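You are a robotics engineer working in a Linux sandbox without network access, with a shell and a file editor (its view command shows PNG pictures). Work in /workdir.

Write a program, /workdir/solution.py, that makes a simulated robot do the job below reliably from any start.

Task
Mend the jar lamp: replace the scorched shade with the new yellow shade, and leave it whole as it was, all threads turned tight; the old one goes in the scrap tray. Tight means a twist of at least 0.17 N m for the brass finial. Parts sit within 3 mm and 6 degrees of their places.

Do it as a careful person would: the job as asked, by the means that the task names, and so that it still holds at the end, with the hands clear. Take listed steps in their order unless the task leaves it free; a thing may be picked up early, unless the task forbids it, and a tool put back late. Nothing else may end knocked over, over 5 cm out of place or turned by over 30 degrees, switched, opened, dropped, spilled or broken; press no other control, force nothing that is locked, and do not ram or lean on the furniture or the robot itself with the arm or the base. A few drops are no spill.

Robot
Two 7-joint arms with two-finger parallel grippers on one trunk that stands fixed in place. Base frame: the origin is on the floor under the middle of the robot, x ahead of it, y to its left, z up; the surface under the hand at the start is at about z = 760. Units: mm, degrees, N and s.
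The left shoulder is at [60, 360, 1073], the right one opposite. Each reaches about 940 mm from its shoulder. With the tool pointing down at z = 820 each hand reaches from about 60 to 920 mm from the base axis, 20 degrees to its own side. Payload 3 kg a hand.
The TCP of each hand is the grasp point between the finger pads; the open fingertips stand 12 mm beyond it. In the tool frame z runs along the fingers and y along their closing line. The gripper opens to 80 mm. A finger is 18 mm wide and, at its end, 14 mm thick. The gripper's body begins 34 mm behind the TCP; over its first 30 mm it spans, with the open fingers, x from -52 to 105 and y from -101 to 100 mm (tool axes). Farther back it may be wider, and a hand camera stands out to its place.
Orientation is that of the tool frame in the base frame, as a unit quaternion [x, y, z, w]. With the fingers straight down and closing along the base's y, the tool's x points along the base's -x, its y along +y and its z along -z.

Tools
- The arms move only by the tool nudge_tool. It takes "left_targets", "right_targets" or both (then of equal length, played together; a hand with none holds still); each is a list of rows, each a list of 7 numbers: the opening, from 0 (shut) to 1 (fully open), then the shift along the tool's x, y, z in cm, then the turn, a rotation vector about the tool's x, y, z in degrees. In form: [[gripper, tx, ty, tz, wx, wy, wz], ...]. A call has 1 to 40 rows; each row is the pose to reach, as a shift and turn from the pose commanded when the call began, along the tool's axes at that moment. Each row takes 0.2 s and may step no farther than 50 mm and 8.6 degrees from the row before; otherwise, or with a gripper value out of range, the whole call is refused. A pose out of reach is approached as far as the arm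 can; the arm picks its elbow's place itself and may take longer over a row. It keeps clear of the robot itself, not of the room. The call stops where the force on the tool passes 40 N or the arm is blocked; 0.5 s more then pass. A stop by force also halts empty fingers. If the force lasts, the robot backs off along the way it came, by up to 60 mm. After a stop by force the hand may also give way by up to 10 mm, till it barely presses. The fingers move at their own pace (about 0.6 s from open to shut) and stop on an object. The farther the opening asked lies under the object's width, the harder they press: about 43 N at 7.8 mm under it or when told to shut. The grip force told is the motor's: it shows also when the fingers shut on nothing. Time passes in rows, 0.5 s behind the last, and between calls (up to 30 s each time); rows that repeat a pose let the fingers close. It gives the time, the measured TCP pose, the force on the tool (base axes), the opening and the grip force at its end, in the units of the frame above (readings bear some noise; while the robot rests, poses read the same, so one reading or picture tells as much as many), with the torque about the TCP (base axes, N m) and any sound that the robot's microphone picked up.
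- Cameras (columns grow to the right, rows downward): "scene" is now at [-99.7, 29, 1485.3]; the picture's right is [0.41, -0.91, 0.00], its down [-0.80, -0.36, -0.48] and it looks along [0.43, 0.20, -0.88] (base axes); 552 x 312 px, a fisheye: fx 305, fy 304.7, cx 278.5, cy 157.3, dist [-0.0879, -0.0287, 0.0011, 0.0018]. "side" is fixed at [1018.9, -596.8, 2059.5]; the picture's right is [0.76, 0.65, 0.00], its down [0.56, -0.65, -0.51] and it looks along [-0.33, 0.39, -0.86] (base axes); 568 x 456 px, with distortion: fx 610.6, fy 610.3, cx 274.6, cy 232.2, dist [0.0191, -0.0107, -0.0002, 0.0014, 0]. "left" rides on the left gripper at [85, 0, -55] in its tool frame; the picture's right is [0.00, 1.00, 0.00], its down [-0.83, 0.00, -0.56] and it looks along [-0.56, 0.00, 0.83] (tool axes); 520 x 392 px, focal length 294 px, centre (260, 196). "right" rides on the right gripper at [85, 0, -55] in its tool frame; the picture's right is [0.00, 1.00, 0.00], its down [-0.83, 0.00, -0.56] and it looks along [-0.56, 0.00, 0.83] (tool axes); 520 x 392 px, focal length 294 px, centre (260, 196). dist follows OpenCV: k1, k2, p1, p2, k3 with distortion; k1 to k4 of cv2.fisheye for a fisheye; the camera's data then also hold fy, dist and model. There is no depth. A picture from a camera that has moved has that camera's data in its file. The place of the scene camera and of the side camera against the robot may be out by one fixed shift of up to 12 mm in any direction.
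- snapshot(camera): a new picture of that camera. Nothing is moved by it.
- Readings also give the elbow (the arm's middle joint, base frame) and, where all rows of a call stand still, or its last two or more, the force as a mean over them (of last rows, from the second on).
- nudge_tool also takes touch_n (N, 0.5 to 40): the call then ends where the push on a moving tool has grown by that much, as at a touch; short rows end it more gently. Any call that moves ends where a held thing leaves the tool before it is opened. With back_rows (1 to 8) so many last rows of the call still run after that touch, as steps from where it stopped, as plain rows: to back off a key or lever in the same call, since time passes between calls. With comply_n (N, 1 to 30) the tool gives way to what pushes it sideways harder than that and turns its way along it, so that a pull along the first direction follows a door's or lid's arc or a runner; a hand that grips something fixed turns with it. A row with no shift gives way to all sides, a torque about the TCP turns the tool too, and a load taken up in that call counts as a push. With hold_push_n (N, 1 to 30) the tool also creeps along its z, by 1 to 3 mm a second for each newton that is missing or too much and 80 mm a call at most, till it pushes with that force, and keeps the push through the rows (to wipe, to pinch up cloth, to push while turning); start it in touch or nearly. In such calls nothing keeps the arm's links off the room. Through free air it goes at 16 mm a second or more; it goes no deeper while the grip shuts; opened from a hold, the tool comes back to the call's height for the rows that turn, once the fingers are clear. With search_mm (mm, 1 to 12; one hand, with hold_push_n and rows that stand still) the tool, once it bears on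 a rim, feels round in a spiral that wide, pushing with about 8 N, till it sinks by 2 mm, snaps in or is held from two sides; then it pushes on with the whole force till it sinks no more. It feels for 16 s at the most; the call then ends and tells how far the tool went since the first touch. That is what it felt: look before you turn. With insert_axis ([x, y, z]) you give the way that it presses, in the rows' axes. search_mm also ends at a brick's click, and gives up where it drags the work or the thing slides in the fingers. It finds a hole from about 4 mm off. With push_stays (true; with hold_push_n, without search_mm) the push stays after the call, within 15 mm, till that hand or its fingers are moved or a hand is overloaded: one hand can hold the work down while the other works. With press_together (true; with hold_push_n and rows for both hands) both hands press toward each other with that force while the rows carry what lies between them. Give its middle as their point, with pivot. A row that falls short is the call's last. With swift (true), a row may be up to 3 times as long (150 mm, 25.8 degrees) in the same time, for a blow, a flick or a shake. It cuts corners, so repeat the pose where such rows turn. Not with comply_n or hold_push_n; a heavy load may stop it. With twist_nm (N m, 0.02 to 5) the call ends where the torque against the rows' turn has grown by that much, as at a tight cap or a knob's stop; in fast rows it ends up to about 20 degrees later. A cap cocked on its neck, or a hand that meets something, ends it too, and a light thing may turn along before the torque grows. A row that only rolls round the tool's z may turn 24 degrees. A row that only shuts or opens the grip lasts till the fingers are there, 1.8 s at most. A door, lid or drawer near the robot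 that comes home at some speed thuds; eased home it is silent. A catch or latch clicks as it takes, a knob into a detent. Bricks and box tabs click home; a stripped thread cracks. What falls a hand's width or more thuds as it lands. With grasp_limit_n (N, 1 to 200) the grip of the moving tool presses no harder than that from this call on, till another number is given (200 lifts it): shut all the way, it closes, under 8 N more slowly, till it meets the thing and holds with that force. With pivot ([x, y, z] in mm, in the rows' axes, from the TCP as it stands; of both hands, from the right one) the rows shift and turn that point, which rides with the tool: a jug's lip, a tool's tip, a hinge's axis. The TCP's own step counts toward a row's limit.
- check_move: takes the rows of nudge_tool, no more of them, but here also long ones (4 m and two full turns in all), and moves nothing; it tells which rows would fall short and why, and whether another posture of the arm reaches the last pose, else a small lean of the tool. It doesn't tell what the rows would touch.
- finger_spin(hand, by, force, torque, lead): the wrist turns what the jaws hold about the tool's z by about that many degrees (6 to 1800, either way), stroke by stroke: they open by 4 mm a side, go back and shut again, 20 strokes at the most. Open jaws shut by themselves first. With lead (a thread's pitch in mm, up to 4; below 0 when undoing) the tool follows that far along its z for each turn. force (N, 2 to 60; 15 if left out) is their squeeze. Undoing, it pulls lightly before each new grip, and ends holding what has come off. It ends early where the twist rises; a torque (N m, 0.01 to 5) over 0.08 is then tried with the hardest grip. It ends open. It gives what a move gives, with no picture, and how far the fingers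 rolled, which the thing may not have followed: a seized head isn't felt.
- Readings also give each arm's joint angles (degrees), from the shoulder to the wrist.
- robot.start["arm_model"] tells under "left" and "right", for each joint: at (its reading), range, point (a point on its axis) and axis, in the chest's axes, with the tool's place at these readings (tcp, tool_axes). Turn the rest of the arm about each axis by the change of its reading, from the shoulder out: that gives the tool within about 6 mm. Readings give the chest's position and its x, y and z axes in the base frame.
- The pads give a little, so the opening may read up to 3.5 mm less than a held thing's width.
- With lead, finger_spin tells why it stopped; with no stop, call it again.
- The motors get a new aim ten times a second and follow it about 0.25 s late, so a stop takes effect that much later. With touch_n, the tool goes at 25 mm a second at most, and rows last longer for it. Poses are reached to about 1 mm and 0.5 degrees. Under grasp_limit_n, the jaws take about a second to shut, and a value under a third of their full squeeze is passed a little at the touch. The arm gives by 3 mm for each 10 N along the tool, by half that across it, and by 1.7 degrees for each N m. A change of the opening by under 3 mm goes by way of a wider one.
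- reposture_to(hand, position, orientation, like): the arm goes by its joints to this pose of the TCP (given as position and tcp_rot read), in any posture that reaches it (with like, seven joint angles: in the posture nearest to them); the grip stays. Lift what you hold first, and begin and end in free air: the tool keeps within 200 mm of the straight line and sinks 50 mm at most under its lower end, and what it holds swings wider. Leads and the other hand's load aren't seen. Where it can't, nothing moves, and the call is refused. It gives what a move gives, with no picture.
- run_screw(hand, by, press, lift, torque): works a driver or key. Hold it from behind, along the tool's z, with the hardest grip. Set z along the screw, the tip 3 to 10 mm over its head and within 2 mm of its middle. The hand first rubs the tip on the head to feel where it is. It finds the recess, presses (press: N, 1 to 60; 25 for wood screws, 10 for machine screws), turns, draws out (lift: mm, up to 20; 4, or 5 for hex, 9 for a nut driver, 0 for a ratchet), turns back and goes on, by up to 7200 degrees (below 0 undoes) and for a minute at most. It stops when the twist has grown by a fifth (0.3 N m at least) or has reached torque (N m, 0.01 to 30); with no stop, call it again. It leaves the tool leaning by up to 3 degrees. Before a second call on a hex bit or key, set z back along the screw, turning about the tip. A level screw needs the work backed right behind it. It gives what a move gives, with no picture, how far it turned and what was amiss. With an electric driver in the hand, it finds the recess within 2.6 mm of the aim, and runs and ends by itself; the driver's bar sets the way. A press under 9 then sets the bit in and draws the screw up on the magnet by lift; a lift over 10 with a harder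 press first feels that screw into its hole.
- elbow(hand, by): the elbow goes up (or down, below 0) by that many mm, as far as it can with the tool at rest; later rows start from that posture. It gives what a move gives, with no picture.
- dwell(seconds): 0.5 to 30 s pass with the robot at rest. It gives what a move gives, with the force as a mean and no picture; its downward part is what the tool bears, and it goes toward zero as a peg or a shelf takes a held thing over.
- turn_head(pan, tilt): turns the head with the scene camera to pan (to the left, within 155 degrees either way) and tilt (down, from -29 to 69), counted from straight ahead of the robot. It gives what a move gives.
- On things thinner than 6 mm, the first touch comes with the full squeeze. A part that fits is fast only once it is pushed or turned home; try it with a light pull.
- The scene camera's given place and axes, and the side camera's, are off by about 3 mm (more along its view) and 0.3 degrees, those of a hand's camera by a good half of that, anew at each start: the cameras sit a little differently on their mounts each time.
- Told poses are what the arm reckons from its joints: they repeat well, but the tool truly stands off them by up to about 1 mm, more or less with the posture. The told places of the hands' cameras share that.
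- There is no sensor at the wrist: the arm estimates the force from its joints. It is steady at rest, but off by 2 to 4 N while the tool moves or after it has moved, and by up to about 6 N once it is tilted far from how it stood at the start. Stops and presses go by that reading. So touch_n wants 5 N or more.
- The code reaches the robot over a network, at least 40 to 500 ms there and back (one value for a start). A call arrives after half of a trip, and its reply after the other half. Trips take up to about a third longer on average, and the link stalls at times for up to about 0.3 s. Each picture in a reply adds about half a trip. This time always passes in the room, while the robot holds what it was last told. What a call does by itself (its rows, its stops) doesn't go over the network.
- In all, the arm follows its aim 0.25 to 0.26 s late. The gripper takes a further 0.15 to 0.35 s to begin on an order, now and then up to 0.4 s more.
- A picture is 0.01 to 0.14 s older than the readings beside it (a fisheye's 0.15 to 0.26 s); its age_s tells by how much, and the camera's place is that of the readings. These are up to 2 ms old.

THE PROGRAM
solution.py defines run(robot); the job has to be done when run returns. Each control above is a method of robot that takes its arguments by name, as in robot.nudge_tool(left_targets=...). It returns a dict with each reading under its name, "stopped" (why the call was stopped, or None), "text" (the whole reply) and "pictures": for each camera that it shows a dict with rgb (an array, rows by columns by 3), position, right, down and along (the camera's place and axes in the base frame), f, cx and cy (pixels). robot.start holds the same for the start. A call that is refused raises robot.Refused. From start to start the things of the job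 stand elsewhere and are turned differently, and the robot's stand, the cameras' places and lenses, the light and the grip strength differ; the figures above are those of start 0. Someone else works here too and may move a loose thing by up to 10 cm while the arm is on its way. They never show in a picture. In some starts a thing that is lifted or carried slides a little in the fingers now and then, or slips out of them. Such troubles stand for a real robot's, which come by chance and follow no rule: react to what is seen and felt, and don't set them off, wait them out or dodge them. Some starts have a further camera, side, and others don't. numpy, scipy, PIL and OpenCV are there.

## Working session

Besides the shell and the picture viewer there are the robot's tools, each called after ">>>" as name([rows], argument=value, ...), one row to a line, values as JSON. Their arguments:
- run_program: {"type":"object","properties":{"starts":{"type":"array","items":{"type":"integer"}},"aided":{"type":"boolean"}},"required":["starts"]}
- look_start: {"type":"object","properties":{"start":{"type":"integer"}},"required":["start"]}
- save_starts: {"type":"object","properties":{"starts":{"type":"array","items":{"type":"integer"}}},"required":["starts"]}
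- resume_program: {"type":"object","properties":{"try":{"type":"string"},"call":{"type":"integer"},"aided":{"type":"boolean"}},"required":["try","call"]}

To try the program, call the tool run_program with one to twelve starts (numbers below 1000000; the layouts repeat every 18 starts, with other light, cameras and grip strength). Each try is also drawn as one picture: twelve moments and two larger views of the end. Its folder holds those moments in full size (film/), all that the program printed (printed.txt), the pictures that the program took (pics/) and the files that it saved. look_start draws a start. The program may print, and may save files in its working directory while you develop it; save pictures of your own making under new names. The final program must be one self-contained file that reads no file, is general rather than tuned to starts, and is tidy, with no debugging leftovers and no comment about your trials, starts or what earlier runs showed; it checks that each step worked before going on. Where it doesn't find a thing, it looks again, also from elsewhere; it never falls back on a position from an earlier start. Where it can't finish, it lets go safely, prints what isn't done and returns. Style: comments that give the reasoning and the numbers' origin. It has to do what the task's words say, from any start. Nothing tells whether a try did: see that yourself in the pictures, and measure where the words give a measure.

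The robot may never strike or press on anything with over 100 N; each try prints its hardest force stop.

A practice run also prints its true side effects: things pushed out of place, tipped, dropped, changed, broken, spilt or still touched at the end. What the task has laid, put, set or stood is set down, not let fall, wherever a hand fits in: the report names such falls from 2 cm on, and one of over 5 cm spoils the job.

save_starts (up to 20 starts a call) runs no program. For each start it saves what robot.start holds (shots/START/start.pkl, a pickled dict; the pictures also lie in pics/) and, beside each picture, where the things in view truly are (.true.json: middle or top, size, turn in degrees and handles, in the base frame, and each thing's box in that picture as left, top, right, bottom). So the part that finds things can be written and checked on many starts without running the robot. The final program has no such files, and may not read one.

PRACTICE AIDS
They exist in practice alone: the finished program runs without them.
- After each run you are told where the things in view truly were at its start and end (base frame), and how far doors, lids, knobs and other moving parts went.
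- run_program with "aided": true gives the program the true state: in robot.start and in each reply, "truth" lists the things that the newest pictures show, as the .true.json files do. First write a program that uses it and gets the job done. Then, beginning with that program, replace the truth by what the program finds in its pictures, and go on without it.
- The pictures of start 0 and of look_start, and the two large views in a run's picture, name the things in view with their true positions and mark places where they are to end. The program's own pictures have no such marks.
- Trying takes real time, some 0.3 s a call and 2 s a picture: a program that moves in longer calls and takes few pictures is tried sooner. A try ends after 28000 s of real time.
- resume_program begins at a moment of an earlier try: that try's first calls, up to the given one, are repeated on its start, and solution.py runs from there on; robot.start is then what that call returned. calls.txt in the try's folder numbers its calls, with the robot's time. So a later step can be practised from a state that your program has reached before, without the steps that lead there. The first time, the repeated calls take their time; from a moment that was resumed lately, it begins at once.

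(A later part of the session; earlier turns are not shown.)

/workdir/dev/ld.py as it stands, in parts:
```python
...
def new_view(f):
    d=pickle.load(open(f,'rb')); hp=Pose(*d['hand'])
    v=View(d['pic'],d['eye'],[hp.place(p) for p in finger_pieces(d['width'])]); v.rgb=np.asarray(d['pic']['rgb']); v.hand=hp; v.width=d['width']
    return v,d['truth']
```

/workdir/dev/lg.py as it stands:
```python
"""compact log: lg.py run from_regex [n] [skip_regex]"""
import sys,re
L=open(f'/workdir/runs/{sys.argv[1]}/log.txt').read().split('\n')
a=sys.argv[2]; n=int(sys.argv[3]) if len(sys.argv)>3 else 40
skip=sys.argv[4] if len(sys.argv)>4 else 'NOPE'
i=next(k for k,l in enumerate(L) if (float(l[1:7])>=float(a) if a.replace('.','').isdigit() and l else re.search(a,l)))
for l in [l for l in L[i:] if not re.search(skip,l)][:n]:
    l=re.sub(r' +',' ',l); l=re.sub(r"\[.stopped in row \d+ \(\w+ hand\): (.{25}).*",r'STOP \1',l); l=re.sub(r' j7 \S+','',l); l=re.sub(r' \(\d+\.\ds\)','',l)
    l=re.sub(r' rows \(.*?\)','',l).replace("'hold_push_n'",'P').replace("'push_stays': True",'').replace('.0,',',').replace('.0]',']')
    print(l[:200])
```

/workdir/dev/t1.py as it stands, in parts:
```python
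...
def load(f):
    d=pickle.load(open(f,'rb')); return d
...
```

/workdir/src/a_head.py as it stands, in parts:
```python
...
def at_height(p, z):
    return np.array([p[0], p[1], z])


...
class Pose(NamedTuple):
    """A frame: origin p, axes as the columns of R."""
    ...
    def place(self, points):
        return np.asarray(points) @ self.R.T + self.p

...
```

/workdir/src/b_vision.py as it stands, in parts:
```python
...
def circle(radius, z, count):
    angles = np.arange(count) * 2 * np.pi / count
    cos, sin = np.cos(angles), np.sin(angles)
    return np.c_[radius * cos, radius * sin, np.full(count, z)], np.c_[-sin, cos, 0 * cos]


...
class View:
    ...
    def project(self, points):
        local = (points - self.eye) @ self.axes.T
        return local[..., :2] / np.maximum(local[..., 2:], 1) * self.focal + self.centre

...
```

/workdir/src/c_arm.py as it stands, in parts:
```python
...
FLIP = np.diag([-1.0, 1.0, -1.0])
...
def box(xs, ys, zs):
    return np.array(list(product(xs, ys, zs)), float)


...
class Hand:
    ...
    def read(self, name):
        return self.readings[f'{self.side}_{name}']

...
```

>>> run_program(starts=[101,102,103,105,107,108,110,114,117,119], aided=true)

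```text
start 101: the program ran to its end; ended at 608 s after 366 calls; force stops 0; side effects: none; picture: runs/024_start101/film.png
truly, at the start (base frame, mm): blue jar lamp middle [615.0, 48.0, 849.0], turned -98.0 degrees; yellow shade middle [651.0, 369.0, 805.0], turned 132.0 degrees; brass finial middle [615.0, 48.0, 944.0], turned -98.0 degrees; scorched shade middle [615.0, 48.0, 890.0], turned -98.0 degrees; scrap tray top [651.0, -291.0, 764.0], turned -75.0 degrees; scrap tray middle [651.0, -291.0, 780.0], turned -75.0 degrees
truly, at the end (base frame, mm): blue jar lamp middle [616.0, 49.0, 849.0], turned -97.0 degrees; yellow shade middle [651.0, 369.0, 805.0], turned 132.0 degrees; brass finial middle [896.0, 239.0, 773.0], turned -119.0 degrees; scorched shade middle [651.0, -285.0, 809.0], turned -30.0 degrees; scrap tray top [651.0, -291.0, 764.0], turned -75.0 degrees
truly, parts that move: peg lever turns from 0 (shut) to 15 (open) degrees: -0 at the start, -0 to -0 on the way, -0 at the end; peg lever turns from 0 (shut) to 15 (open) degrees: 7.3 at the start, 7.3 to 7.3 on the way, 7.3 at the end; peg lever turns from 0 (shut) to 15 (open) degrees: 7.3 at the start, 7.3 to 7.3 on the way, 7.3 at the end; peg lever turns from 0 (shut) to 15 (open) degrees: -0 at the start, -0 to -0 on the way, -0 at the end; peg lever turns from 0 (shut) to 15 (open) degrees: -0 at the start, -0 to -0 on the way, -0 at the end; lamp switch turns from -11 (shut) to 11 (open) degrees: -11 at the start, -11 to -11 on the way, -11 at the end; kit box lid turns from 0 (shut) to 170 (open) degrees: 0 at the start, 0 to 0 on the way, 0 at the end; peg lever turns from 0 (shut) to 15 (open) degrees: -0 at the start, -0 to -0 on the way, -0 at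 the end
Setback: no spot was found for the finial.
Setback: the finial has left the fingers.
no knock
no knock
no knock
calls 366 views 64

start 102: the program ran to its end; ended at 476 s after 351 calls; force stops 0; side effects: none; picture: runs/024_start102/film.png
truly, at the start (base frame, mm): blue jar lamp middle [773.0, -45.0, 849.0], turned -135.0 degrees; yellow shade middle [702.0, 234.0, 805.0], turned -24.0 degrees; brass finial middle [773.0, -45.0, 944.0], turned -135.0 degrees; scorched shade middle [773.0, -45.0, 890.0], turned -135.0 degrees; scrap tray top [694.0, -358.0, 764.0], turned -90.0 degrees
truly, at the end (base frame, mm): blue jar lamp middle [775.0, -49.0, 849.0], turned -128.0 degrees; yellow shade middle [702.0, 234.0, 805.0], turned -24.0 degrees; brass finial middle [686.0, -113.0, 777.0], turned 136.0 degrees; scorched shade middle [693.0, -356.0, 809.0], turned 75.0 degrees; scrap tray top [694.0, -358.0, 764.0], turned -90.0 degrees
truly, parts that move: peg lever turns from 0 (shut) to 15 (open) degrees: 7.3 at the start, 7.3 to 7.3 on the way, 7.3 at the end; peg lever turns from 0 (shut) to 15 (open) degrees: 7.3 at the start, 7.3 to 7.3 on the way, 7.3 at the end; peg lever turns from 0 (shut) to 15 (open) degrees: -0 at the start, -0 to -0 on the way, -0 at the end; peg lever turns from 0 (shut) to 15 (open) degrees: -0 at the start, -0 to -0 on the way, -0 at the end; peg lever turns from 0 (shut) to 15 (open) degrees: -0 at the start, -0 to -0 on the way, -0 at the end; peg lever turns from 0 (shut) to 15 (open) degrees: -0 at the start, -0 to -0 on the way, -0 at the end; peg lever turns from 0 (shut) to 15 (open) degrees: -0 at the start, -0 to -0 on the way, -0 at the end; peg lever turns from 0 (shut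) to 15 (open) degrees: -0 at the start, -0 to -0 on the way, -0 at the end
calls 351 views 58

start 103: the program ran to its end; ended at 630 s after 381 calls; force stops 0; side effects: none; picture: runs/024_start103/film.png
truly, at the start (base frame, mm): blue jar lamp middle [699.0, 15.0, 849.0], turned -102.0 degrees; yellow shade middle [701.0, 223.0, 805.0], turned -99.0 degrees; brass finial middle [699.0, 15.0, 944.0], turned -102.0 degrees; scorched shade middle [699.0, 15.0, 890.0], turned -102.0 degrees; scrap tray top [704.0, -461.0, 764.0], turned -102.0 degrees
truly, at the end (base frame, mm): blue jar lamp middle [699.0, 14.0, 849.0], turned -101.0 degrees; yellow shade middle [701.0, 223.0, 805.0], turned -99.0 degrees; brass finial middle [607.0, -133.0, 777.0], turned 160.0 degrees; scorched shade middle [705.0, -462.0, 809.0], turned -165.0 degrees; scrap tray top [704.0, -461.0, 764.0], turned -102.0 degrees
truly, parts that move: peg lever turns from 0 (shut) to 15 (open) degrees: 7.3 at the start, 7.3 to 7.3 on the way, 7.3 at the end; peg lever turns from 0 (shut) to 15 (open) degrees: 7.3 at the start, 7.3 to 7.3 on the way, 7.3 at the end; peg lever turns from 0 (shut) to 15 (open) degrees: -0 at the start, -0 to -0 on the way, -0 at the end; peg lever turns from 0 (shut) to 15 (open) degrees: -0 at the start, -0 to -0 on the way, -0 at the end; peg lever turns from 0 (shut) to 15 (open) degrees: -0 at the start, -0 to -0 on the way, -0 at the end; peg lever turns from 0 (shut) to 15 (open) degrees: -0 at the start, -0 to -0 on the way, -0 at the end; peg lever turns from 0 (shut) to 15 (open) degrees: -0 at the start, -0 to -0 on the way, -0 at the end; peg lever turns from 0 (shut) to 15 (open) degrees: -0 at the start, -0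 to -0 on the way, -0 at the end
calls 381 views 66

start 105: the program ran to its end; ended at 518 s after 325 calls; force stops 0; side effects: none; picture: runs/024_start105/film.png
truly, at the start (base frame, mm): blue jar lamp middle [674.0, -45.0, 849.0], turned -43.0 degrees; yellow shade middle [592.0, 237.0, 805.0], turned -180.0 degrees; brass finial middle [674.0, -45.0, 944.0], turned -43.0 degrees; scorched shade middle [674.0, -45.0, 890.0], turned -43.0 degrees; scrap tray top [563.0, -306.0, 764.0], turned -76.0 degrees; scrap tray middle [563.0, -306.0, 780.0], turned -76.0 degrees
truly, at the end (base frame, mm): blue jar lamp middle [674.0, -45.0, 849.0], turned -42.0 degrees; yellow shade middle [592.0, 237.0, 805.0], turned -180.0 degrees; brass finial middle [529.0, -175.0, 777.0], turned -130.0 degrees; scorched shade middle [562.0, -305.0, 809.0], turned -30.0 degrees; scrap tray top [563.0, -306.0, 764.0], turned -76.0 degrees
truly, parts that move: peg lever turns from 0 (shut) to 15 (open) degrees: -0 at the start, -0 to -0 on the way, -0 at the end; peg lever turns from 0 (shut) to 15 (open) degrees: 7.3 at the start, 7.3 to 7.3 on the way, 7.3 at the end; peg lever turns from 0 (shut) to 15 (open) degrees: 7.3 at the start, 7.3 to 7.3 on the way, 7.3 at the end; peg lever turns from 0 (shut) to 15 (open) degrees: -0 at the start, -0 to -0 on the way, -0 at the end; peg lever turns from 0 (shut) to 15 (open) degrees: -0 at the start, -0 to -0 on the way, -0 at the end; peg lever turns from 0 (shut) to 15 (open) degrees: 7.3 at the start, 7.3 to 7.3 on the way, 7.3 at the end; peg lever turns from 0 (shut) to 15 (open) degrees: -0 at the start, -0 to -0 on the way, -0 at the end; peg lever turns from 0 (shut) to 15 (open) degrees: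 -0 at the start, -0 to -0 on the way, -0 at the end
no knock
no knock
calls 325 views 55

start 107: the program ran to its end; ended at 524 s after 351 calls; force stops 0; side effects: none; picture: runs/024_start107/film.png
truly, at the start (base frame, mm): blue jar lamp middle [749.0, 0.0, 849.0], turned -127.0 degrees; yellow shade middle [650.0, 354.0, 805.0], turned 141.0 degrees; brass finial middle [749.0, 0.0, 944.0], turned -127.0 degrees; scorched shade middle [749.0, 0.0, 890.0], turned -127.0 degrees; scrap tray top [748.0, -321.0, 764.0], turned -84.0 degrees
truly, at the end (base frame, mm): blue jar lamp middle [749.0, 0.0, 849.0], turned -126.0 degrees; yellow shade middle [650.0, 354.0, 805.0], turned 141.0 degrees; brass finial middle [645.0, -69.0, 772.0], turned -57.0 degrees; scorched shade middle [748.0, -320.0, 809.0], turned 75.0 degrees; scrap tray top [748.0, -321.0, 764.0], turned -84.0 degrees
truly, parts that move: peg lever turns from 0 (shut) to 15 (open) degrees: -0 at the start, -0 to -0 on the way, -0 at the end; peg lever turns from 0 (shut) to 15 (open) degrees: 7.3 at the start, 7.3 to 7.3 on the way, 7.3 at the end; peg lever turns from 0 (shut) to 15 (open) degrees: -0 at the start, -0 to -0 on the way, -0 at the end; peg lever turns from 0 (shut) to 15 (open) degrees: -0 at the start, -0 to -0 on the way, -0 at the end; peg lever turns from 0 (shut) to 15 (open) degrees: -0 at the start, -0 to -0 on the way, -0 at the end; peg lever turns from 0 (shut) to 15 (open) degrees: -0 at the start, -0 to -0 on the way, -0 at the end; peg lever turns from 0 (shut) to 15 (open) degrees: -0 at the start, -0 to -0 on the way, -0 at the end; peg lever turns from 0 (shut) to 15 (open) degrees: -0 at the start, -0 to -0 on the way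, -0 at the end
calls 351 views 58

start 108: the program ran to its end; ended at 469 s after 340 calls; force stops 0; side effects: none; picture: runs/024_start108/film.png
truly, at the start (base frame, mm): blue jar lamp middle [601.0, -41.0, 849.0], turned -105.0 degrees; yellow shade middle [648.0, 373.0, 805.0], turned -134.0 degrees; brass finial middle [601.0, -41.0, 944.0], turned -105.0 degrees; scorched shade middle [601.0, -41.0, 890.0], turned -105.0 degrees; scrap tray top [611.0, -318.0, 764.0], turned -84.0 degrees; scrap tray middle [611.0, -318.0, 780.0], turned -84.0 degrees
truly, at the end (base frame, mm): blue jar lamp middle [602.0, -41.0, 849.0], turned -104.0 degrees; yellow shade middle [648.0, 373.0, 805.0], turned -134.0 degrees; brass finial middle [549.0, 78.0, 777.0], turned 180.0 degrees; scorched shade middle [612.0, -318.0, 809.0], turned -30.0 degrees; scrap tray top [611.0, -318.0, 764.0], turned -84.0 degrees
truly, parts that move: peg lever turns from 0 (shut) to 15 (open) degrees: -0 at the start, -0 to -0 on the way, -0 at the end; peg lever turns from 0 (shut) to 15 (open) degrees: 7.3 at the start, 7.3 to 7.3 on the way, 7.3 at the end; peg lever turns from 0 (shut) to 15 (open) degrees: 7.3 at the start, 7.3 to 7.3 on the way, 7.3 at the end; peg lever turns from 0 (shut) to 15 (open) degrees: -0 at the start, -0 to -0 on the way, -0 at the end; peg lever turns from 0 (shut) to 15 (open) degrees: -0 at the start, -0 to 7.3 on the way, -0 at the end; peg lever turns from 0 (shut) to 15 (open) degrees: -0 at the start, -0 to -0 on the way, -0 at the end; peg lever turns from 0 (shut) to 15 (open) degrees: -0 at the start, -0 to -0 on the way, -0 at the end; peg lever turns from 0 (shut) to 15 (open) degrees: -0 at the start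, -0 to -0 on the way, -0 at the end
no knock
calls 340 views 57

start 110: the program ran to its end; ended at 514 s after 334 calls; force stops 0; side effects: none; picture: runs/024_start110/film.png
truly, at the start (base frame, mm): blue jar lamp middle [553.0, 173.0, 849.0], turned -56.0 degrees; yellow shade middle [507.0, 404.0, 805.0], turned -95.0 degrees; brass finial middle [553.0, 173.0, 944.0], turned -56.0 degrees; scorched shade middle [553.0, 173.0, 890.0], turned -56.0 degrees; scrap tray top [543.0, -253.0, 764.0], turned -82.0 degrees; clothes peg middle [857.0, 11.0, 910.0], turned 16.0 degrees; clothes peg middle [912.0, -141.0, 939.0], turned 26.0 degrees; peg lever middle [862.0, 6.0, 907.0], turned to 7.3 degrees (shut 0.0, open 15.0); peg lever middle [913.0, -135.0, 934.0], turned to 7.3 degrees (shut 0.0, open 15.0); clothes peg middle [719.0, -125.0, 765.0], turned 78.0 degrees; peg lever middle [726.0, -123.0, 765.0], turned to -0.0 degrees (shut 0.0, open 15.0); scrap tray middle [543.0, -253.0, 780.0], turned -82.0 degrees; front fabric margin middle [902.0, -70.0, 860.0], its own corners [[884.0, 5.0, 797.0], [886.0, 1.0, 794.0], [869.0, -5.0, 793.0], [867.0, -1.0, 796.0]], 37% lying open; clothes peg middle [790.0, -162.0, 774.0], turned 22.0 degrees; peg lever middle [858.0, 15.0, 847.0], turned to 7.3 degrees (shut 0.0, open 15.0); peg lever middle [796.0, -166.0, 774.0], turned to -0.0 degrees (shut 0.0, open 15.0)
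truly, at the end (base frame, mm): blue jar lamp middle [552.0, 174.0, 849.0], turned -53.0 degrees; yellow shade middle [507.0, 404.0, 805.0], turned -95.0 degrees; brass finial middle [660.0, 82.0, 773.0], turned -142.0 degrees; scorched shade middle [541.0, -254.0, 809.0], turned -150.0 degrees; scrap tray top [543.0, -253.0, 764.0], turned -82.0 degrees
truly, parts that move: peg lever turns from 0 (shut) to 15 (open) degrees: 7.3 at the start, 7.3 to 7.3 on the way, 7.3 at the end; peg lever turns from 0 (shut) to 15 (open) degrees: 7.3 at the start, 7.3 to 7.3 on the way, 7.3 at the end; peg lever turns from 0 (shut) to 15 (open) degrees: -0 at the start, -0 to -0 on the way, -0 at the end; peg lever turns from 0 (shut) to 15 (open) degrees: 7.3 at the start, 7.3 to 7.3 on the way, 7.3 at the end; peg lever turns from 0 (shut) to 15 (open) degrees: -0 at the start, -0 to -0 on the way, -0 at the end; peg lever turns from 0 (shut) to 15 (open) degrees: 7.3 at the start, 7.3 to 7.3 on the way, 7.3 at the end; peg lever turns from 0 (shut) to 15 (open) degrees: -0 at the start, -0 to -0 on the way, -0 at the end; peg lever turns from 0 (shut) to 15 (open) degrees: -0 at the start, -0 to -0 on the way, -0 at the end
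no knock
calls 334 views 59

start 114: the program ran to its end; ended at 574 s after 316 calls; force stops 0; side effects: none; picture: runs/024_start114/film.png
truly, at the start (base frame, mm): blue jar lamp middle [583.0, 39.0, 849.0], turned -164.0 degrees; yellow shade middle [546.0, 240.0, 805.0], turned -119.0 degrees; brass finial middle [583.0, 39.0, 944.0], turned -164.0 degrees; scorched shade middle [583.0, 39.0, 890.0], turned -164.0 degrees; scrap tray top [592.0, -289.0, 764.0], turned -71.0 degrees; scrap tray middle [592.0, -289.0, 780.0], turned -71.0 degrees; tucking tool middle [786.0, 219.0, 765.0], turned -65.0 degrees; clothes peg middle [963.0, -191.0, 939.0], turned 26.0 degrees; peg lever middle [964.0, -185.0, 934.0], turned to 7.3 degrees (shut 0.0, open 15.0); clothes peg middle [764.0, -330.0, 765.0], turned 60.0 degrees; peg lever middle [771.0, -330.0, 765.0], turned to -0.0 degrees (shut 0.0, open 15.0)
truly, at the end (base frame, mm): blue jar lamp middle [584.0, 39.0, 849.0], turned -163.0 degrees; yellow shade middle [546.0, 240.0, 805.0], turned -119.0 degrees; brass finial middle [531.0, -96.0, 773.0], turned -77.0 degrees; scorched shade middle [589.0, -289.0, 809.0], turned -150.0 degrees; scrap tray top [592.0, -289.0, 764.0], turned -71.0 degrees
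truly, parts that move: peg lever turns from 0 (shut) to 15 (open) degrees: 7.3 at the start, 7.3 to 7.3 on the way, 7.3 at the end; peg lever turns from 0 (shut) to 15 (open) degrees: -0 at the start, -0 to -0 on the way, -0 at the end; peg lever turns from 0 (shut) to 15 (open) degrees: -0 at the start, -0 to -0 on the way, -0 at the end; peg lever turns from 0 (shut) to 15 (open) degrees: 7.3 at the start, 7.3 to 7.3 on the way, 7.3 at the end; peg lever turns from 0 (shut) to 15 (open) degrees: 7.3 at the start, 7.3 to 7.3 on the way, 7.3 at the end; peg lever turns from 0 (shut) to 15 (open) degrees: -0 at the start, -0 to -0 on the way, -0 at the end; peg lever turns from 0 (shut) to 15 (open) degrees: -0 at the start, -0 to -0 on the way, -0 at the end; peg lever turns from 0 (shut) to 15 (open) degrees: -0 at the start, -0 to -0 on the way, -0 at the end
no knock
no knock
calls 316 views 55

start 117: the program ran to its end; ended at 595 s after 381 calls; force stops 0; side effects: none; picture: runs/024_start117/film.png
truly, at the start (base frame, mm): blue jar lamp middle [573.0, 141.0, 849.0], turned -101.0 degrees; yellow shade middle [569.0, 339.0, 805.0], turned -168.0 degrees; brass finial middle [573.0, 141.0, 944.0], turned -101.0 degrees; scorched shade middle [573.0, 141.0, 890.0], turned -101.0 degrees; scrap tray top [539.0, -321.0, 764.0], turned -121.0 degrees; clothes peg middle [912.0, -141.0, 939.0], turned 26.0 degrees; peg lever middle [913.0, -135.0, 934.0], turned to 7.3 degrees (shut 0.0, open 15.0); scrap tray middle [539.0, -321.0, 780.0], turned -121.0 degrees; clothes peg middle [714.0, -280.0, 765.0], turned 60.0 degrees; peg lever middle [721.0, -280.0, 765.0], turned to -0.0 degrees (shut 0.0, open 15.0); clothes peg middle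 [719.0, -125.0, 765.0], turned 78.0 degrees; peg lever middle [726.0, -123.0, 765.0], turned to -0.0 degrees (shut 0.0, open 15.0); peg lever middle [862.0, 6.0, 907.0], turned to 7.3 degrees (shut 0.0, open 15.0); clothes peg middle [857.0, 11.0, 910.0], turned 16.0 degrees; clothes peg middle [790.0, -162.0, 774.0], turned 22.0 degrees; peg lever middle [796.0, -166.0, 774.0], turned to -0.0 degrees (shut 0.0, open 15.0)
truly, at the end (base frame, mm): blue jar lamp middle [573.0, 140.0, 849.0], turned -101.0 degrees; yellow shade middle [569.0, 339.0, 805.0], turned -168.0 degrees; brass finial middle [512.0, -145.0, 777.0], turned 6.0 degrees; scorched shade middle [536.0, -321.0, 809.0], turned -150.0 degrees; scrap tray top [539.0, -321.0, 764.0], turned -121.0 degrees
truly, parts that move: peg lever turns from 0 (shut) to 15 (open) degrees: 7.3 at the start, 7.3 to 7.3 on the way, 7.3 at the end; peg lever turns from 0 (shut) to 15 (open) degrees: -0 at the start, -0 to -0 on the way, -0 at the end; peg lever turns from 0 (shut) to 15 (open) degrees: -0 at the start, -0 to -0 on the way, -0 at the end; peg lever turns from 0 (shut) to 15 (open) degrees: 7.3 at the start, 7.3 to 7.3 on the way, 7.3 at the end; peg lever turns from 0 (shut) to 15 (open) degrees: -0 at the start, -0 to -0 on the way, -0 at the end; peg lever turns from 0 (shut) to 15 (open) degrees: 7.3 at the start, -0 to 7.3 on the way, -0 at the end; peg lever turns from 0 (shut) to 15 (open) degrees: 7.3 at the start, 7.3 to 7.3 on the way, 7.3 at the end; peg lever turns from 0 (shut) to 15 (open) degrees: -0 at the start, -0 to -0 on the way, -0 at the end
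calls 381 views 65

start 119: the program ran to its end; ended at 473 s after 343 calls; force stops 0; side effects: none; picture: runs/024_start119/film.png
truly, at the start (base frame, mm): blue jar lamp middle [615.0, 48.0, 849.0], turned -98.0 degrees; yellow shade middle [651.0, 369.0, 805.0], turned 132.0 degrees; brass finial middle [615.0, 48.0, 944.0], turned -98.0 degrees; scorched shade middle [615.0, 48.0, 890.0], turned -98.0 degrees; scrap tray top [651.0, -291.0, 764.0], turned -75.0 degrees; scrap tray middle [651.0, -291.0, 780.0], turned -75.0 degrees; clothes peg middle [814.0, -230.0, 765.0], turned 60.0 degrees; peg lever middle [821.0, -230.0, 765.0], turned to -0.0 degrees (shut 0.0, open 15.0); clothes peg middle [819.0, -75.0, 765.0], turned 78.0 degrees; peg lever middle [826.0, -73.0, 765.0], turned to -0.0 degrees (shut 0.0, open 15.0); clothes peg middle [1012.0, -91.0, 939.0], turned 26.0 degrees; peg lever middle [1013.0, -85.0, 934.0], turned to 7.3 degrees (shut 0.0, open 15.0); glue dish middle [860.0, -370.0, 777.0], turned -90.0 degrees
truly, at the end (base frame, mm): blue jar lamp middle [616.0, 49.0, 849.0], turned -97.0 degrees; yellow shade middle [651.0, 369.0, 805.0], turned 132.0 degrees; brass finial middle [581.0, -129.0, 777.0], turned 157.0 degrees; scorched shade middle [651.0, -290.0, 809.0], turned -150.0 degrees; scrap tray top [651.0, -291.0, 764.0], turned -75.0 degrees
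truly, parts that move: peg lever turns from 0 (shut) to 15 (open) degrees: -0 at the start, -0 to -0 on the way, -0 at the end; peg lever turns from 0 (shut) to 15 (open) degrees: -0 at the start, -0 to -0 on the way, -0 at the end; peg lever turns from 0 (shut) to 15 (open) degrees: 7.3 at the start, 7.3 to 7.3 on the way, 7.3 at the end; peg lever turns from 0 (shut) to 15 (open) degrees: 7.3 at the start, 7.3 to 7.3 on the way, 7.3 at the end; peg lever turns from 0 (shut) to 15 (open) degrees: 7.3 at the start, 7.3 to 7.3 on the way, 7.3 at the end; peg lever turns from 0 (shut) to 15 (open) degrees: -0 at the start, -0 to -0 on the way, -0 at the end; peg lever turns from 0 (shut) to 15 (open) degrees: -0 at the start, -0 to -0 on the way, -0 at the end; peg lever turns from 0 (shut) to 15 (open) degrees: -0 at the start, -0 to -0 on the way, -0 at the end
no knock
calls 343 views 60
```

```bash
cd /workdir && python3 dev/lg.py 024_start101 '>> put_finial_down' 50 'TRUTH [^b]|dwell' | cut -c1-150; python3 - <<'E'
import glob,pickle
for r in ('024_start102','024_start110'):
    print([(f[-7:-4],pickle.load(open(f,'rb'))['tag']) for f in sorted(glob.glob(f'/workdir/runs/{r}/view_*.pkl')) if pickle.load(open(f,'rb'))['tag'] in ('gripper','lamp')])
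E
```

```text
[ 212] >> put_finial_down left
[ 212] >> free_spot finial 
[ 212] spot (790,190,760.0)
[ 213.3] #130 l 2 -> (615.7,48,1014.8) yaw 60.7 tilt 0.0 F (0.3,0.7,-1.8) Tz -0.03 w 23.9 37.3 
[ 213.3] TRUTH brass finial ([616, 48, 1007], 174, 0)
[ 216] #131 l 9 -> (790.2,189,1015.6) yaw 46.8 tilt 0.3 F (-1.3,0.9,-2.0) Tz -0.01 w 23.7 36.9 
[ 216] TRUTH brass finial ([790, 190, 1004], 162, 0)
[ 216] TRUTH business card ([1005, 254, 760], -77, 0)
[ 217.9] #132 l 5 -> (790.5,190.1,915.7) yaw 46.8 tilt 0.3 F (-2,2.1,-2.1) Tz -0.17 w 23.7 36.7 
[ 217.9] TRUTH brass finial ([791, 191, 904], 162, 0)
[ 219.2] #134 snapshot left view 20
[ 221.5] #135 l 5 -> (790,190.3,805.7) yaw 46.8 tilt 0.3 F (-0.8,1.2,-2.0) Tz -0.08 w 23.7 36.9 
[ 221.5] TRUTH brass finial ([790, 191, 792], 162, 0)
[ 223.9] #136 l 10 {'touch_n': 6.0} -> (790.5,189.8,791.2) yaw 46.8 tilt 0.3 F (0.2,1.3,-1.7) Tz -0.08 w 23.7 36.6 STOP the force on the tool cha
[ 223.9] TRUTH brass finial ([790, 190, 778], 162, 0)
[ 225.3] #137 l 5 {'touch_n': 6.0} -> (790,190,791.2) yaw 46.8 tilt 0.3 F (-0.2,-0.2,-1.3) Tz -0.1 w 23.7 37.6 STOP the force on the tool cha
[ 225.3] TRUTH brass finial ([790, 191, 778], 162, 0)
[ 225.3] >> free_spot finial 
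[ 225.3] spot (715,590,760.0)
[ 228] #138 l 9 -> (790.7,190.9,1014.1) yaw 47.3 tilt 0.5 F (-0.4,0.1,-2.4) Tz 0.06 w 23.7 37.4 
[ 228] TRUTH brass finial ([791, 191, 1000], 163, 1)
[ 232.2] #139 l 17 -> (716.1,589.2,1015.3) yaw 79.0 tilt 0.1 F (-0.2,1,-2.3) Tz -0.06 w 23.1 37.1 
[ 232.2] TRUTH brass finial ([716, 590, 995], -165, 0)
[ 234] #140 l 5 -> (715.2,590,915.1) yaw 79.6 tilt 0.2 F (0.4,0.9,-0.5) Tz 0.03 w 23.1 37.0 
[ 234] TRUTH brass finial ([715, 591, 895], -164, 0)
[ 235.3] #142 snapshot left view 21
[ 237.6] #143 l 5 -> (716,589.4,804.5) yaw 79.4 tilt 0.4 F (0.1,1.4,-1.9) Tz 0.06 w 23.1 37.0 
[ 237.6] TRUTH brass finial ([716, 590, 785], -164, 0)
[ 239.7] #144 l 10 {'touch_n': 6.0} -> (716,590.3,797.1) yaw 79.4 tilt 0.2 F (0.7,0,-3.9) Tz 0.18 w 23.1 37.0 STOP the force on the tool cha
[ 239.7] TRUTH brass finial ([716, 591, 778], -164, 0)
[ 241.2] #145 l 7 {'touch_n': 6.0} -> (715.5,590.2,797.1) yaw 79.4 tilt 0.4 F (-0.8,0.6,-1.8) Tz 0.2 w 23.1 36.7 STOP the force on the tool cha
[ 241.2] TRUTH brass finial ([715, 591, 778], -164, 0)
[ 241.2] >> free_spot finial 
[ 241.2] spot (710,690,760.0)
[ 244] #146 l 9 -> (715.4,587.9,1013.9) yaw 79.4 tilt 0.3 F (0.9,0.5,-1.5) Tz -0.15 w 23.1 37.1 
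[ 244] TRUTH brass finial ([715, 588, 994], -164, 0)
[ 245.8] #147 l 5 -> (710.1,690.1,1017.2) yaw 86.8 tilt 0.4 F (-0.5,-0.2,-2.3) Tz -0.23 w 23.1 37.3 
[ 245.8] TRUTH brass finial ([710, 691, 997], -157, 0)
[ 247.6] #148 l 5 -> (709.8,690.2,913.7) yaw 86.9 tilt 0.2 F (0.2,0.7,-1.7) Tz 0.01 w 23.1 36.7 
[ 247.6] TRUTH brass finial ([709, 691, 894], -157, 0)
[ 249] #150 snapshot left view 22
[ 251.3] #151 l 5 -> (709.5,690.4,805.1) yaw 86.8 tilt 0.3 F (0.3,-1.1,-1.4) Tz -0.14 w 23.1 36.8 
[ 251.3] TRUTH brass finial ([709, 691, 786], -157, 0)
[ 253.2] #152 l 10 {'touch_n': 6.0} -> (709.4,690.2,797.3) yaw 87.2 tilt 0.3 F (-0.3,1.3,-1.0) Tz 0.2 w 23.1 37.2 STOP the force on the tool cha
[ 253.2] TRUTH brass finial ([709, 691, 778], -156, 0)
[ 254.6] #153 l 7 {'touch_n': 6.0} -> (709.5,690.1,797.3) yaw 87.2 tilt 0.3 F (-1.7,1.3,-1.1) Tz 0.07 w 23.1 37.7 STOP the force on the tool cha
[ 254.6] >> free_spot finial 
[ 254.6] spot (615,610,760.0)
[ 257.4] #154 l 9 -> (708.4,690.8,1014.5) yaw 87.2 tilt 0.3 F (0.2,1,-3.2) Tz -0.17 w 23.1 36.7 
[ 257.4] TRUTH brass finial ([708, 691, 995], -156, 1)
[('002', 'gripper'), ('003', 'gripper'), ('004', 'gripper'), ('044', 'lamp')]
[('002', 'gripper'), ('003', 'gripper'), ('004', 'gripper'), ('044', 'lamp')]
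```

```bash
cd /workdir && cat > dev/t13.py <<'E'
exec(open('/workdir/dev/ld.py').read())
ims=[]
for n in (2,3,4):
    f=f'/workdir/runs/024_start110/view_{n:03d}.pkl'; v,t=new_view(f); d=pickle.load(open(f,'rb'))['hands']
    P=Pose(np.array(d['left_position']),Rotation.from_quat(d['left_tcp_rot']).as_matrix()@FLIP)
    im=cv2.resize(v.rgb[:,:,::-1],None,fx=1.5,fy=1.5,interpolation=cv2.INTER_CUBIC)
    B=box([-105,52],[-101,101],[34,64]); U=(v.project(P.place(B))+0.5)*1.5
    for i in range(8):
        for j in range(i):
            if (B[i]!=B[j]).sum()==1: cv2.line(im,tuple(U[i].astype(int).tolist()),tuple(U[j].astype(int).tolist()),(255,0,255),1)
    ims.append(im)
v,t=new_view('/workdir/runs/024_start110/view_044.pkl'); c=np.array(t['blue jar lamp']['centre']); print(t['blue jar lamp'])
im=cv2.resize(v.rgb[:,:,::-1],None,fx=1.5,fy=1.5,interpolation=cv2.INTER_CUBIC)
for r,z in ((54,800),(54,845),(32,890),(40,760)):
    for u in (v.project(at_height(c,0)+circle(r,z,48)[0])+0.5)*1.5: cv2.circle(im,tuple(u.astype(int).tolist()),1,(255,0,255),-1)
ims.append(im)
cv2.imwrite('/workdir/v/m.png',np.vstack([np.hstack(ims[:2]),np.hstack(ims[2:])]))
E
python3 dev/t13.py
```

```text
{'name': 'blue jar lamp', 'centre': [552.0, 174.0, 849.0], 'size': [108.0, 108.0, 179.0], 'yaw': -53.0, 'tilt': 0, 'foot_top_z': [760.0, 939.0], 'key': ([552.0, 174.0, 849.0], -53.0, 0)}
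```

View /workdir/v/m.png

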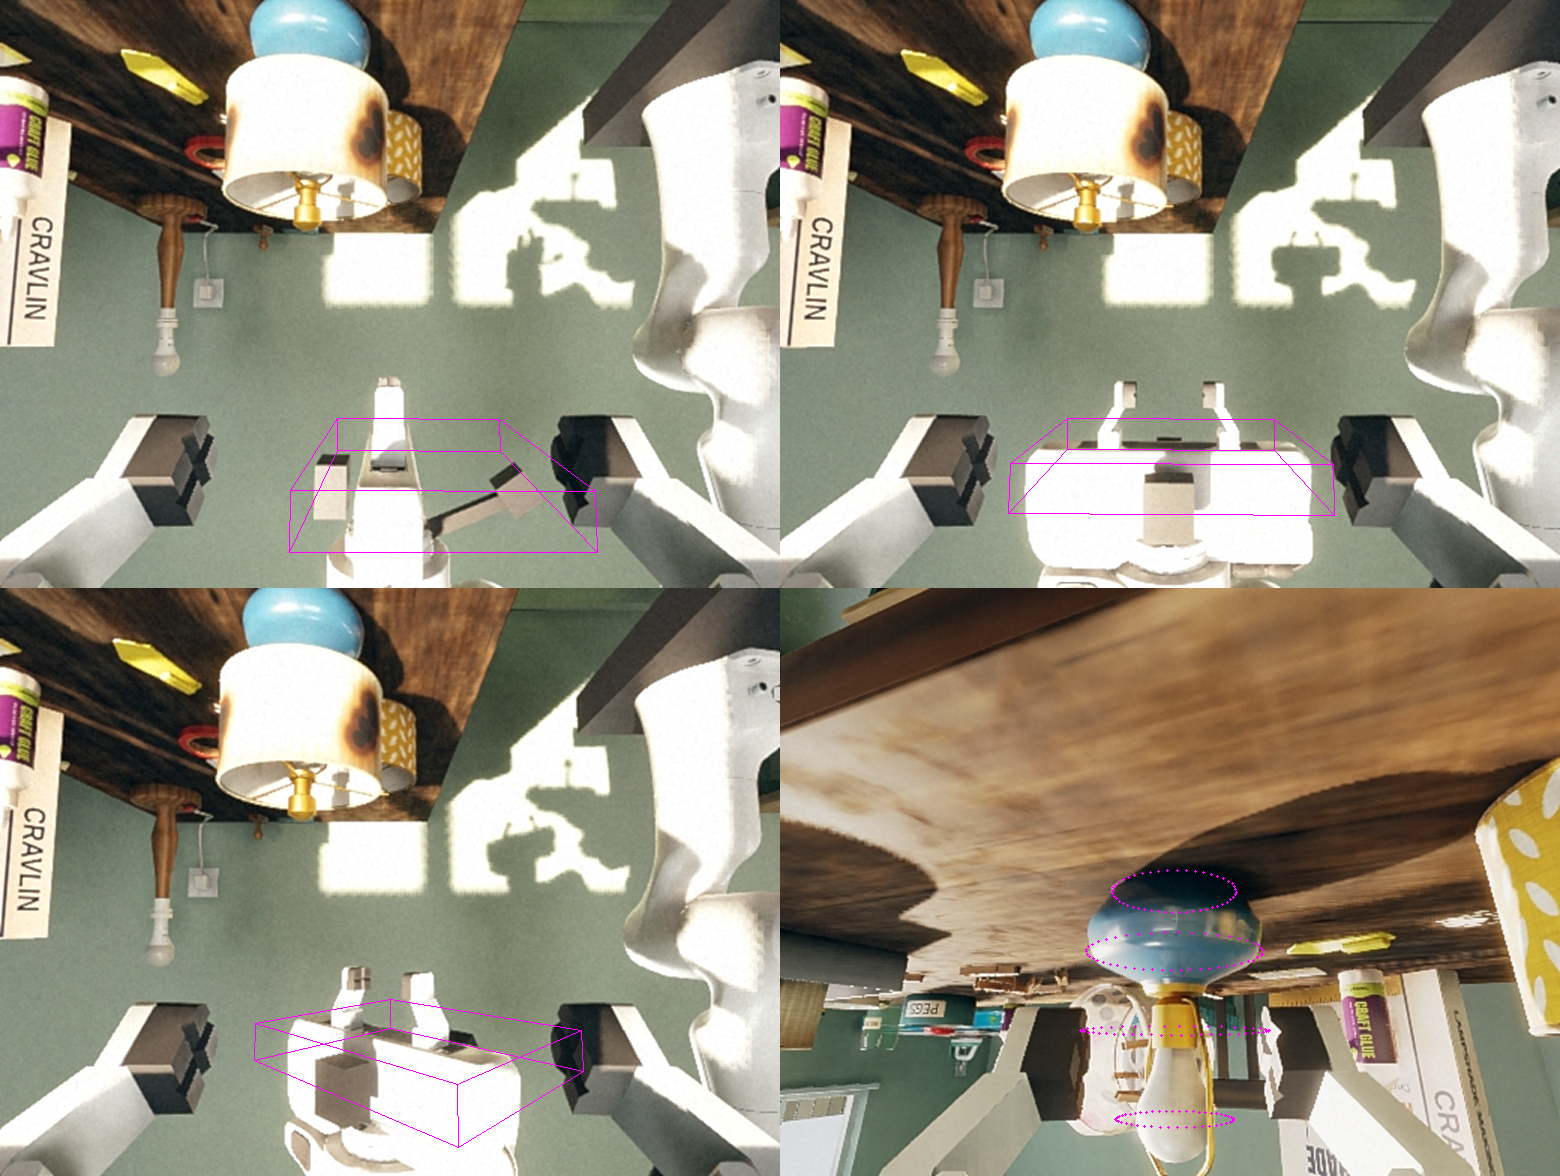

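```bash
cd /workdir && cat > dev/t13.py <<'E'
exec(open('/workdir/dev/ld.py').read())
ims=[]; S=3
pieces=[np.vstack([box((-21,21),(-101,101),[36]),box((-32,32),(-101,101),[103])]), box((30,52),(-20,20),(38,90)), box((-105,-70),(-22,22),(46,82)), box((-75,-25),(-15,15),(65,100))]
def crop(im,b): return im[b[1]*S:b[3]*S,b[0]*S:b[2]*S]
for n in (2,3,4):
    f=f'/workdir/runs/024_start102/view_{n:03d}.pkl'; v,t=new_view(f); d=pickle.load(open(f,'rb'))['hands']
    P=Pose(np.array(d['left_position']),Rotation.from_quat(d['left_tcp_rot']).as_matrix()@FLIP)
    im=cv2.resize(v.rgb[:,:,::-1],None,fx=S,fy=S,interpolation=cv2.INTER_CUBIC)
    for B in pieces:
        U=((v.project(P.place(B))+0.5)*S).astype(np.int32); cv2.polylines(im,[cv2.convexHull(U)],True,(255,0,255),1)
    ims.append(crop(im,(130,232,390,392)))
v,t=new_view('/workdir/runs/024_start102/view_044.pkl'); c=np.array(t['blue jar lamp']['centre'])
im=cv2.resize(v.rgb[:,:,::-1],None,fx=S,fy=S,interpolation=cv2.INTER_CUBIC)
prof=[(40,0),(50,12),(54,28),(50,42),(36,54),(18,60),(22,70),(30,110),(32,140),(20,162)]
right=v.axes[0]
for sgn in (-1,1):
    U=((v.project(np.array([at_height(c,760+z)+sgn*r*right for r,z in prof]))+0.5)*S).astype(np.int32); cv2.polylines(im,[U],False,(255,0,255),1)
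for r,z in prof[:5]:
    for u in (v.project(at_height(c,760)+circle(r,z,60)[0])+0.5)*S: cv2.circle(im,tuple(u.astype(int).tolist()),0,(0,255,0),-1)
ims.append(cv2.resize(crop(im,(130,172,390,392)),None,fx=160/220,fy=160/220)); ims[-1]=np.pad(ims[-1],((0,480-ims[-1].shape[0]),(0,780-ims[-1].shape[1]),(0,0)))
cv2.imwrite('/workdir/v/m.png',np.vstack([np.hstack(ims[:2]),np.hstack(ims[2:])]))
E
python3 dev/t13.py
```

```text
(no output)
```

View /workdir/v/m.png

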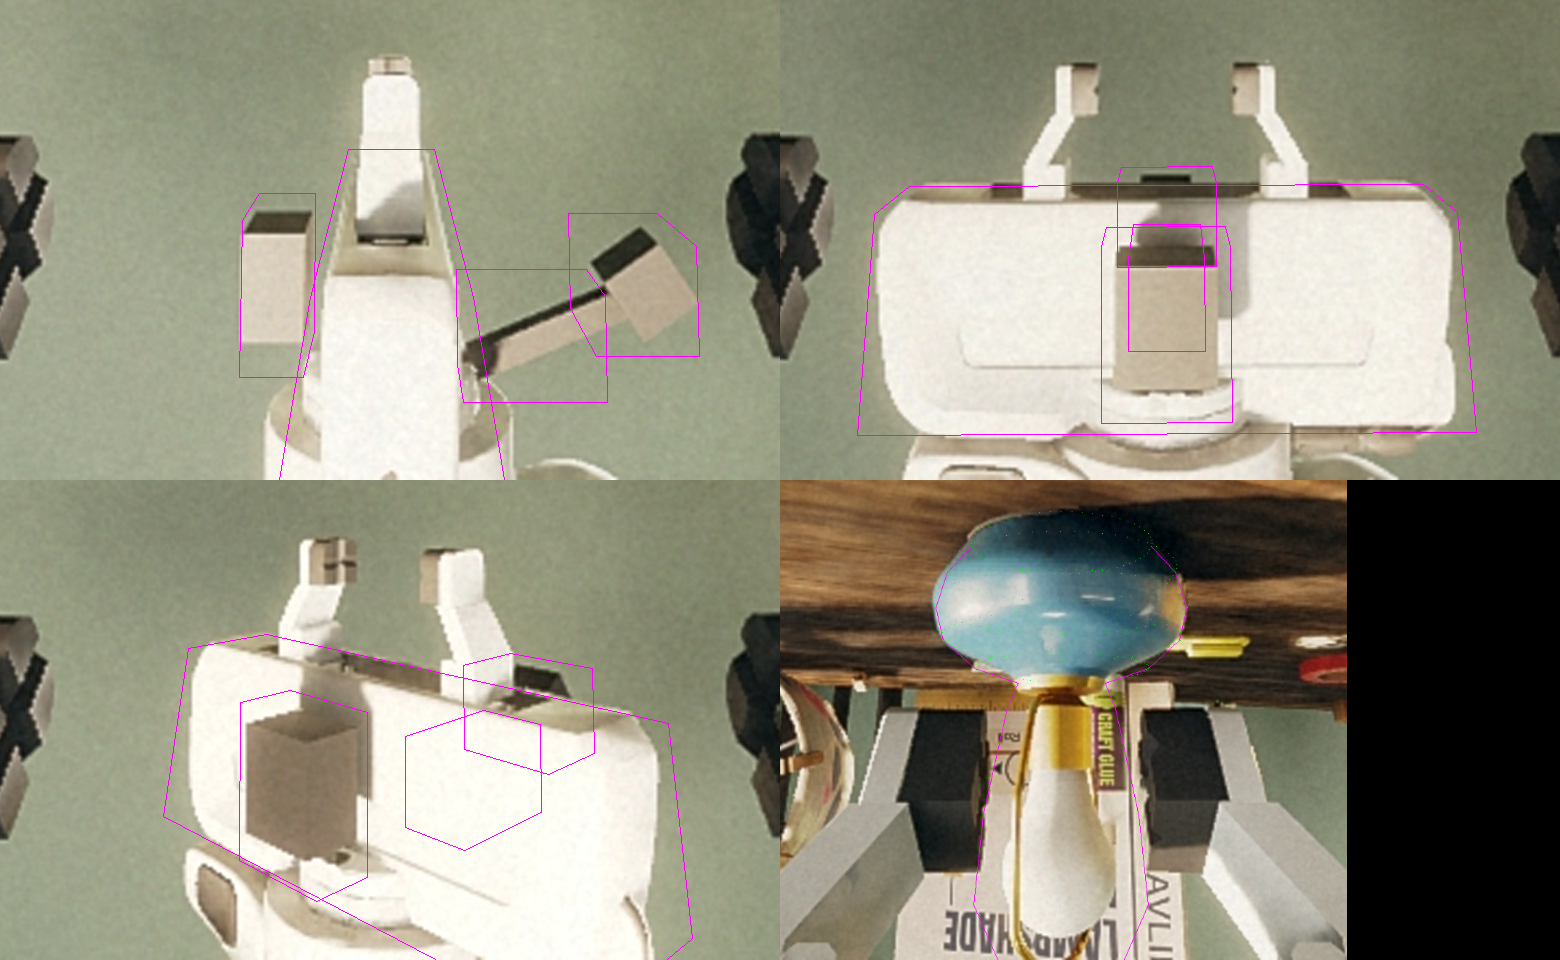

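```bash
cd /workdir && for d in runs/01[5-9]_* runs/02[034]_*; do s=$(grep -h -i "setback\|stopped" $d/printed.txt 2>/dev/null | sort | uniq -c | sed 's/Setback: //; s/  */ /g' | tr '\n' ';' | cut -c1-230); echo "$(basename $d): $s"; done | grep -v ': $'; echo; grep -H "    held" runs/01[5-9]_*/log.txt runs/02[034]_*/log.txt | awk '{t=$NF; if (t>3) print}' | sed 's/runs.//; s/.log.txt//' | head -30
```

```text
016_start0:  1 stopped = self.move(self.nearest(goal), pace); 1 stopped = self.nudge([(step.p, turn_vector(step.R)) for step in steps], **options);
017_start0:  1 the lamp is not as it was a moment ago.; 1 the right hand was stopped: stopped in row 2 (right hand): the force on the tool passed its limit at 44 N (the readings are from after the stop); the commanded pose is now the measured
017_start12:  1 the finial has been moved.; 1 the lamp is not as it was a moment ago.; 1 Stopped, as the finial lies on its side. Not done: screw the finial on tight; check the lamp.;
018_start0:  1 [520, 100, 790] -120 {'stopped': None, 'text': 'every row is in reach', 'every row is in reach': '', 'truth': [{'name': 'blue jar lamp', 'centre': [601.0, -41.0, 849.0], 'size': [108.0, 108.0, 179.0], 'yaw': -105.0, 'tilt': 0, 
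019_start0:  1 the finial has left the fingers.;
019_start10:  2 the lamp is not as it was a moment ago.; 1 Stopped, as the finial is out of reach. Not done: screw the finial on tight; check the lamp.;
019_start12:  1 the finial has been moved.; 1 the yellow shade has left the fingers.;
019_start4:  1 Stopped, as the lamp is not whole. Not done: check the lamp.;
020_start11:  1 the finial has been moved.; 5 the finial lies where the fingers cannot get at it.; 1 Stopped, as the finial lies where the fingers cannot get at it. Not done: screw the finial on tight; check the lamp.;
020_start17:  1 the finial has been moved.;
020_start3:  6 the finial has been moved.; 1 Stopped, as the finial has been moved. Not done: screw the finial on tight; check the lamp.;
020_start6:  1 the finial has left the fingers.; 1 the left hand was stopped: stopped in row 1 (left hand): the held thing left the tool; the commanded pose is now the measured one.;
023_start0:  1 the finial has left the fingers.; 4 the finial is nowhere in sight.; 2 the finial lies where the fingers cannot get at it.; 1 Stopped, as the finial lies where the fingers cannot get at it. Not done: screw the finial on tight; 
023_start13:  1 the finial has been moved.;
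023_start16:  1 the finial has been moved.;
023_start17:  1 the finial has been moved.; 2 the finial missed the stud.;
023_start2:  6 the finial has been moved.; 1 Stopped, as the finial has been moved. Not done: screw the finial on tight; check the lamp.;
024_start101:  1 no spot was found for the finial.; 1 the finial has left the fingers.;

017_start12:[ 303.9]     held (-45.1,0.0,1.4) yaw -120.1 tilt 4.6
017_start12:[ 310.5]     held (-45.0,0.0,1.5) yaw -120.1 tilt 4.6
019_start0:[ 206.3]     held (-44.4,0.1,2.4) yaw -120.3 tilt 3.5
019_start10:[ 205.3]     held (-43.8,-0.0,2.7) yaw 119.7 tilt 3.3
019_start10:[ 210.9]     held (-44.2,-0.1,3.0) yaw 120.1 tilt 3.2
020_start3:[ 207.0]     held (-45.4,0.2,4.0) yaw -120.0 tilt 3.7
020_start3:[ 213.2]     held (-45.6,0.2,4.0) yaw -120.1 tilt 3.6
020_start3:[ 260.4]     held (-45.6,0.2,4.3) yaw -0.0 tilt 3.1
023_start0:[ 210.1]     held (-44.9,0.2,1.8) yaw -120.3 tilt 3.5
023_start10:[ 226.6]     held (-45.6,0.1,2.8) yaw 120.0 tilt 3.7
023_start2:[ 308.1]     held (-45.8,0.3,4.2) yaw -0.1 tilt 3.1
024_start119:[ 368.9]     held (-46.1,0.2,4.2) yaw -120.1 tilt 3.6
```

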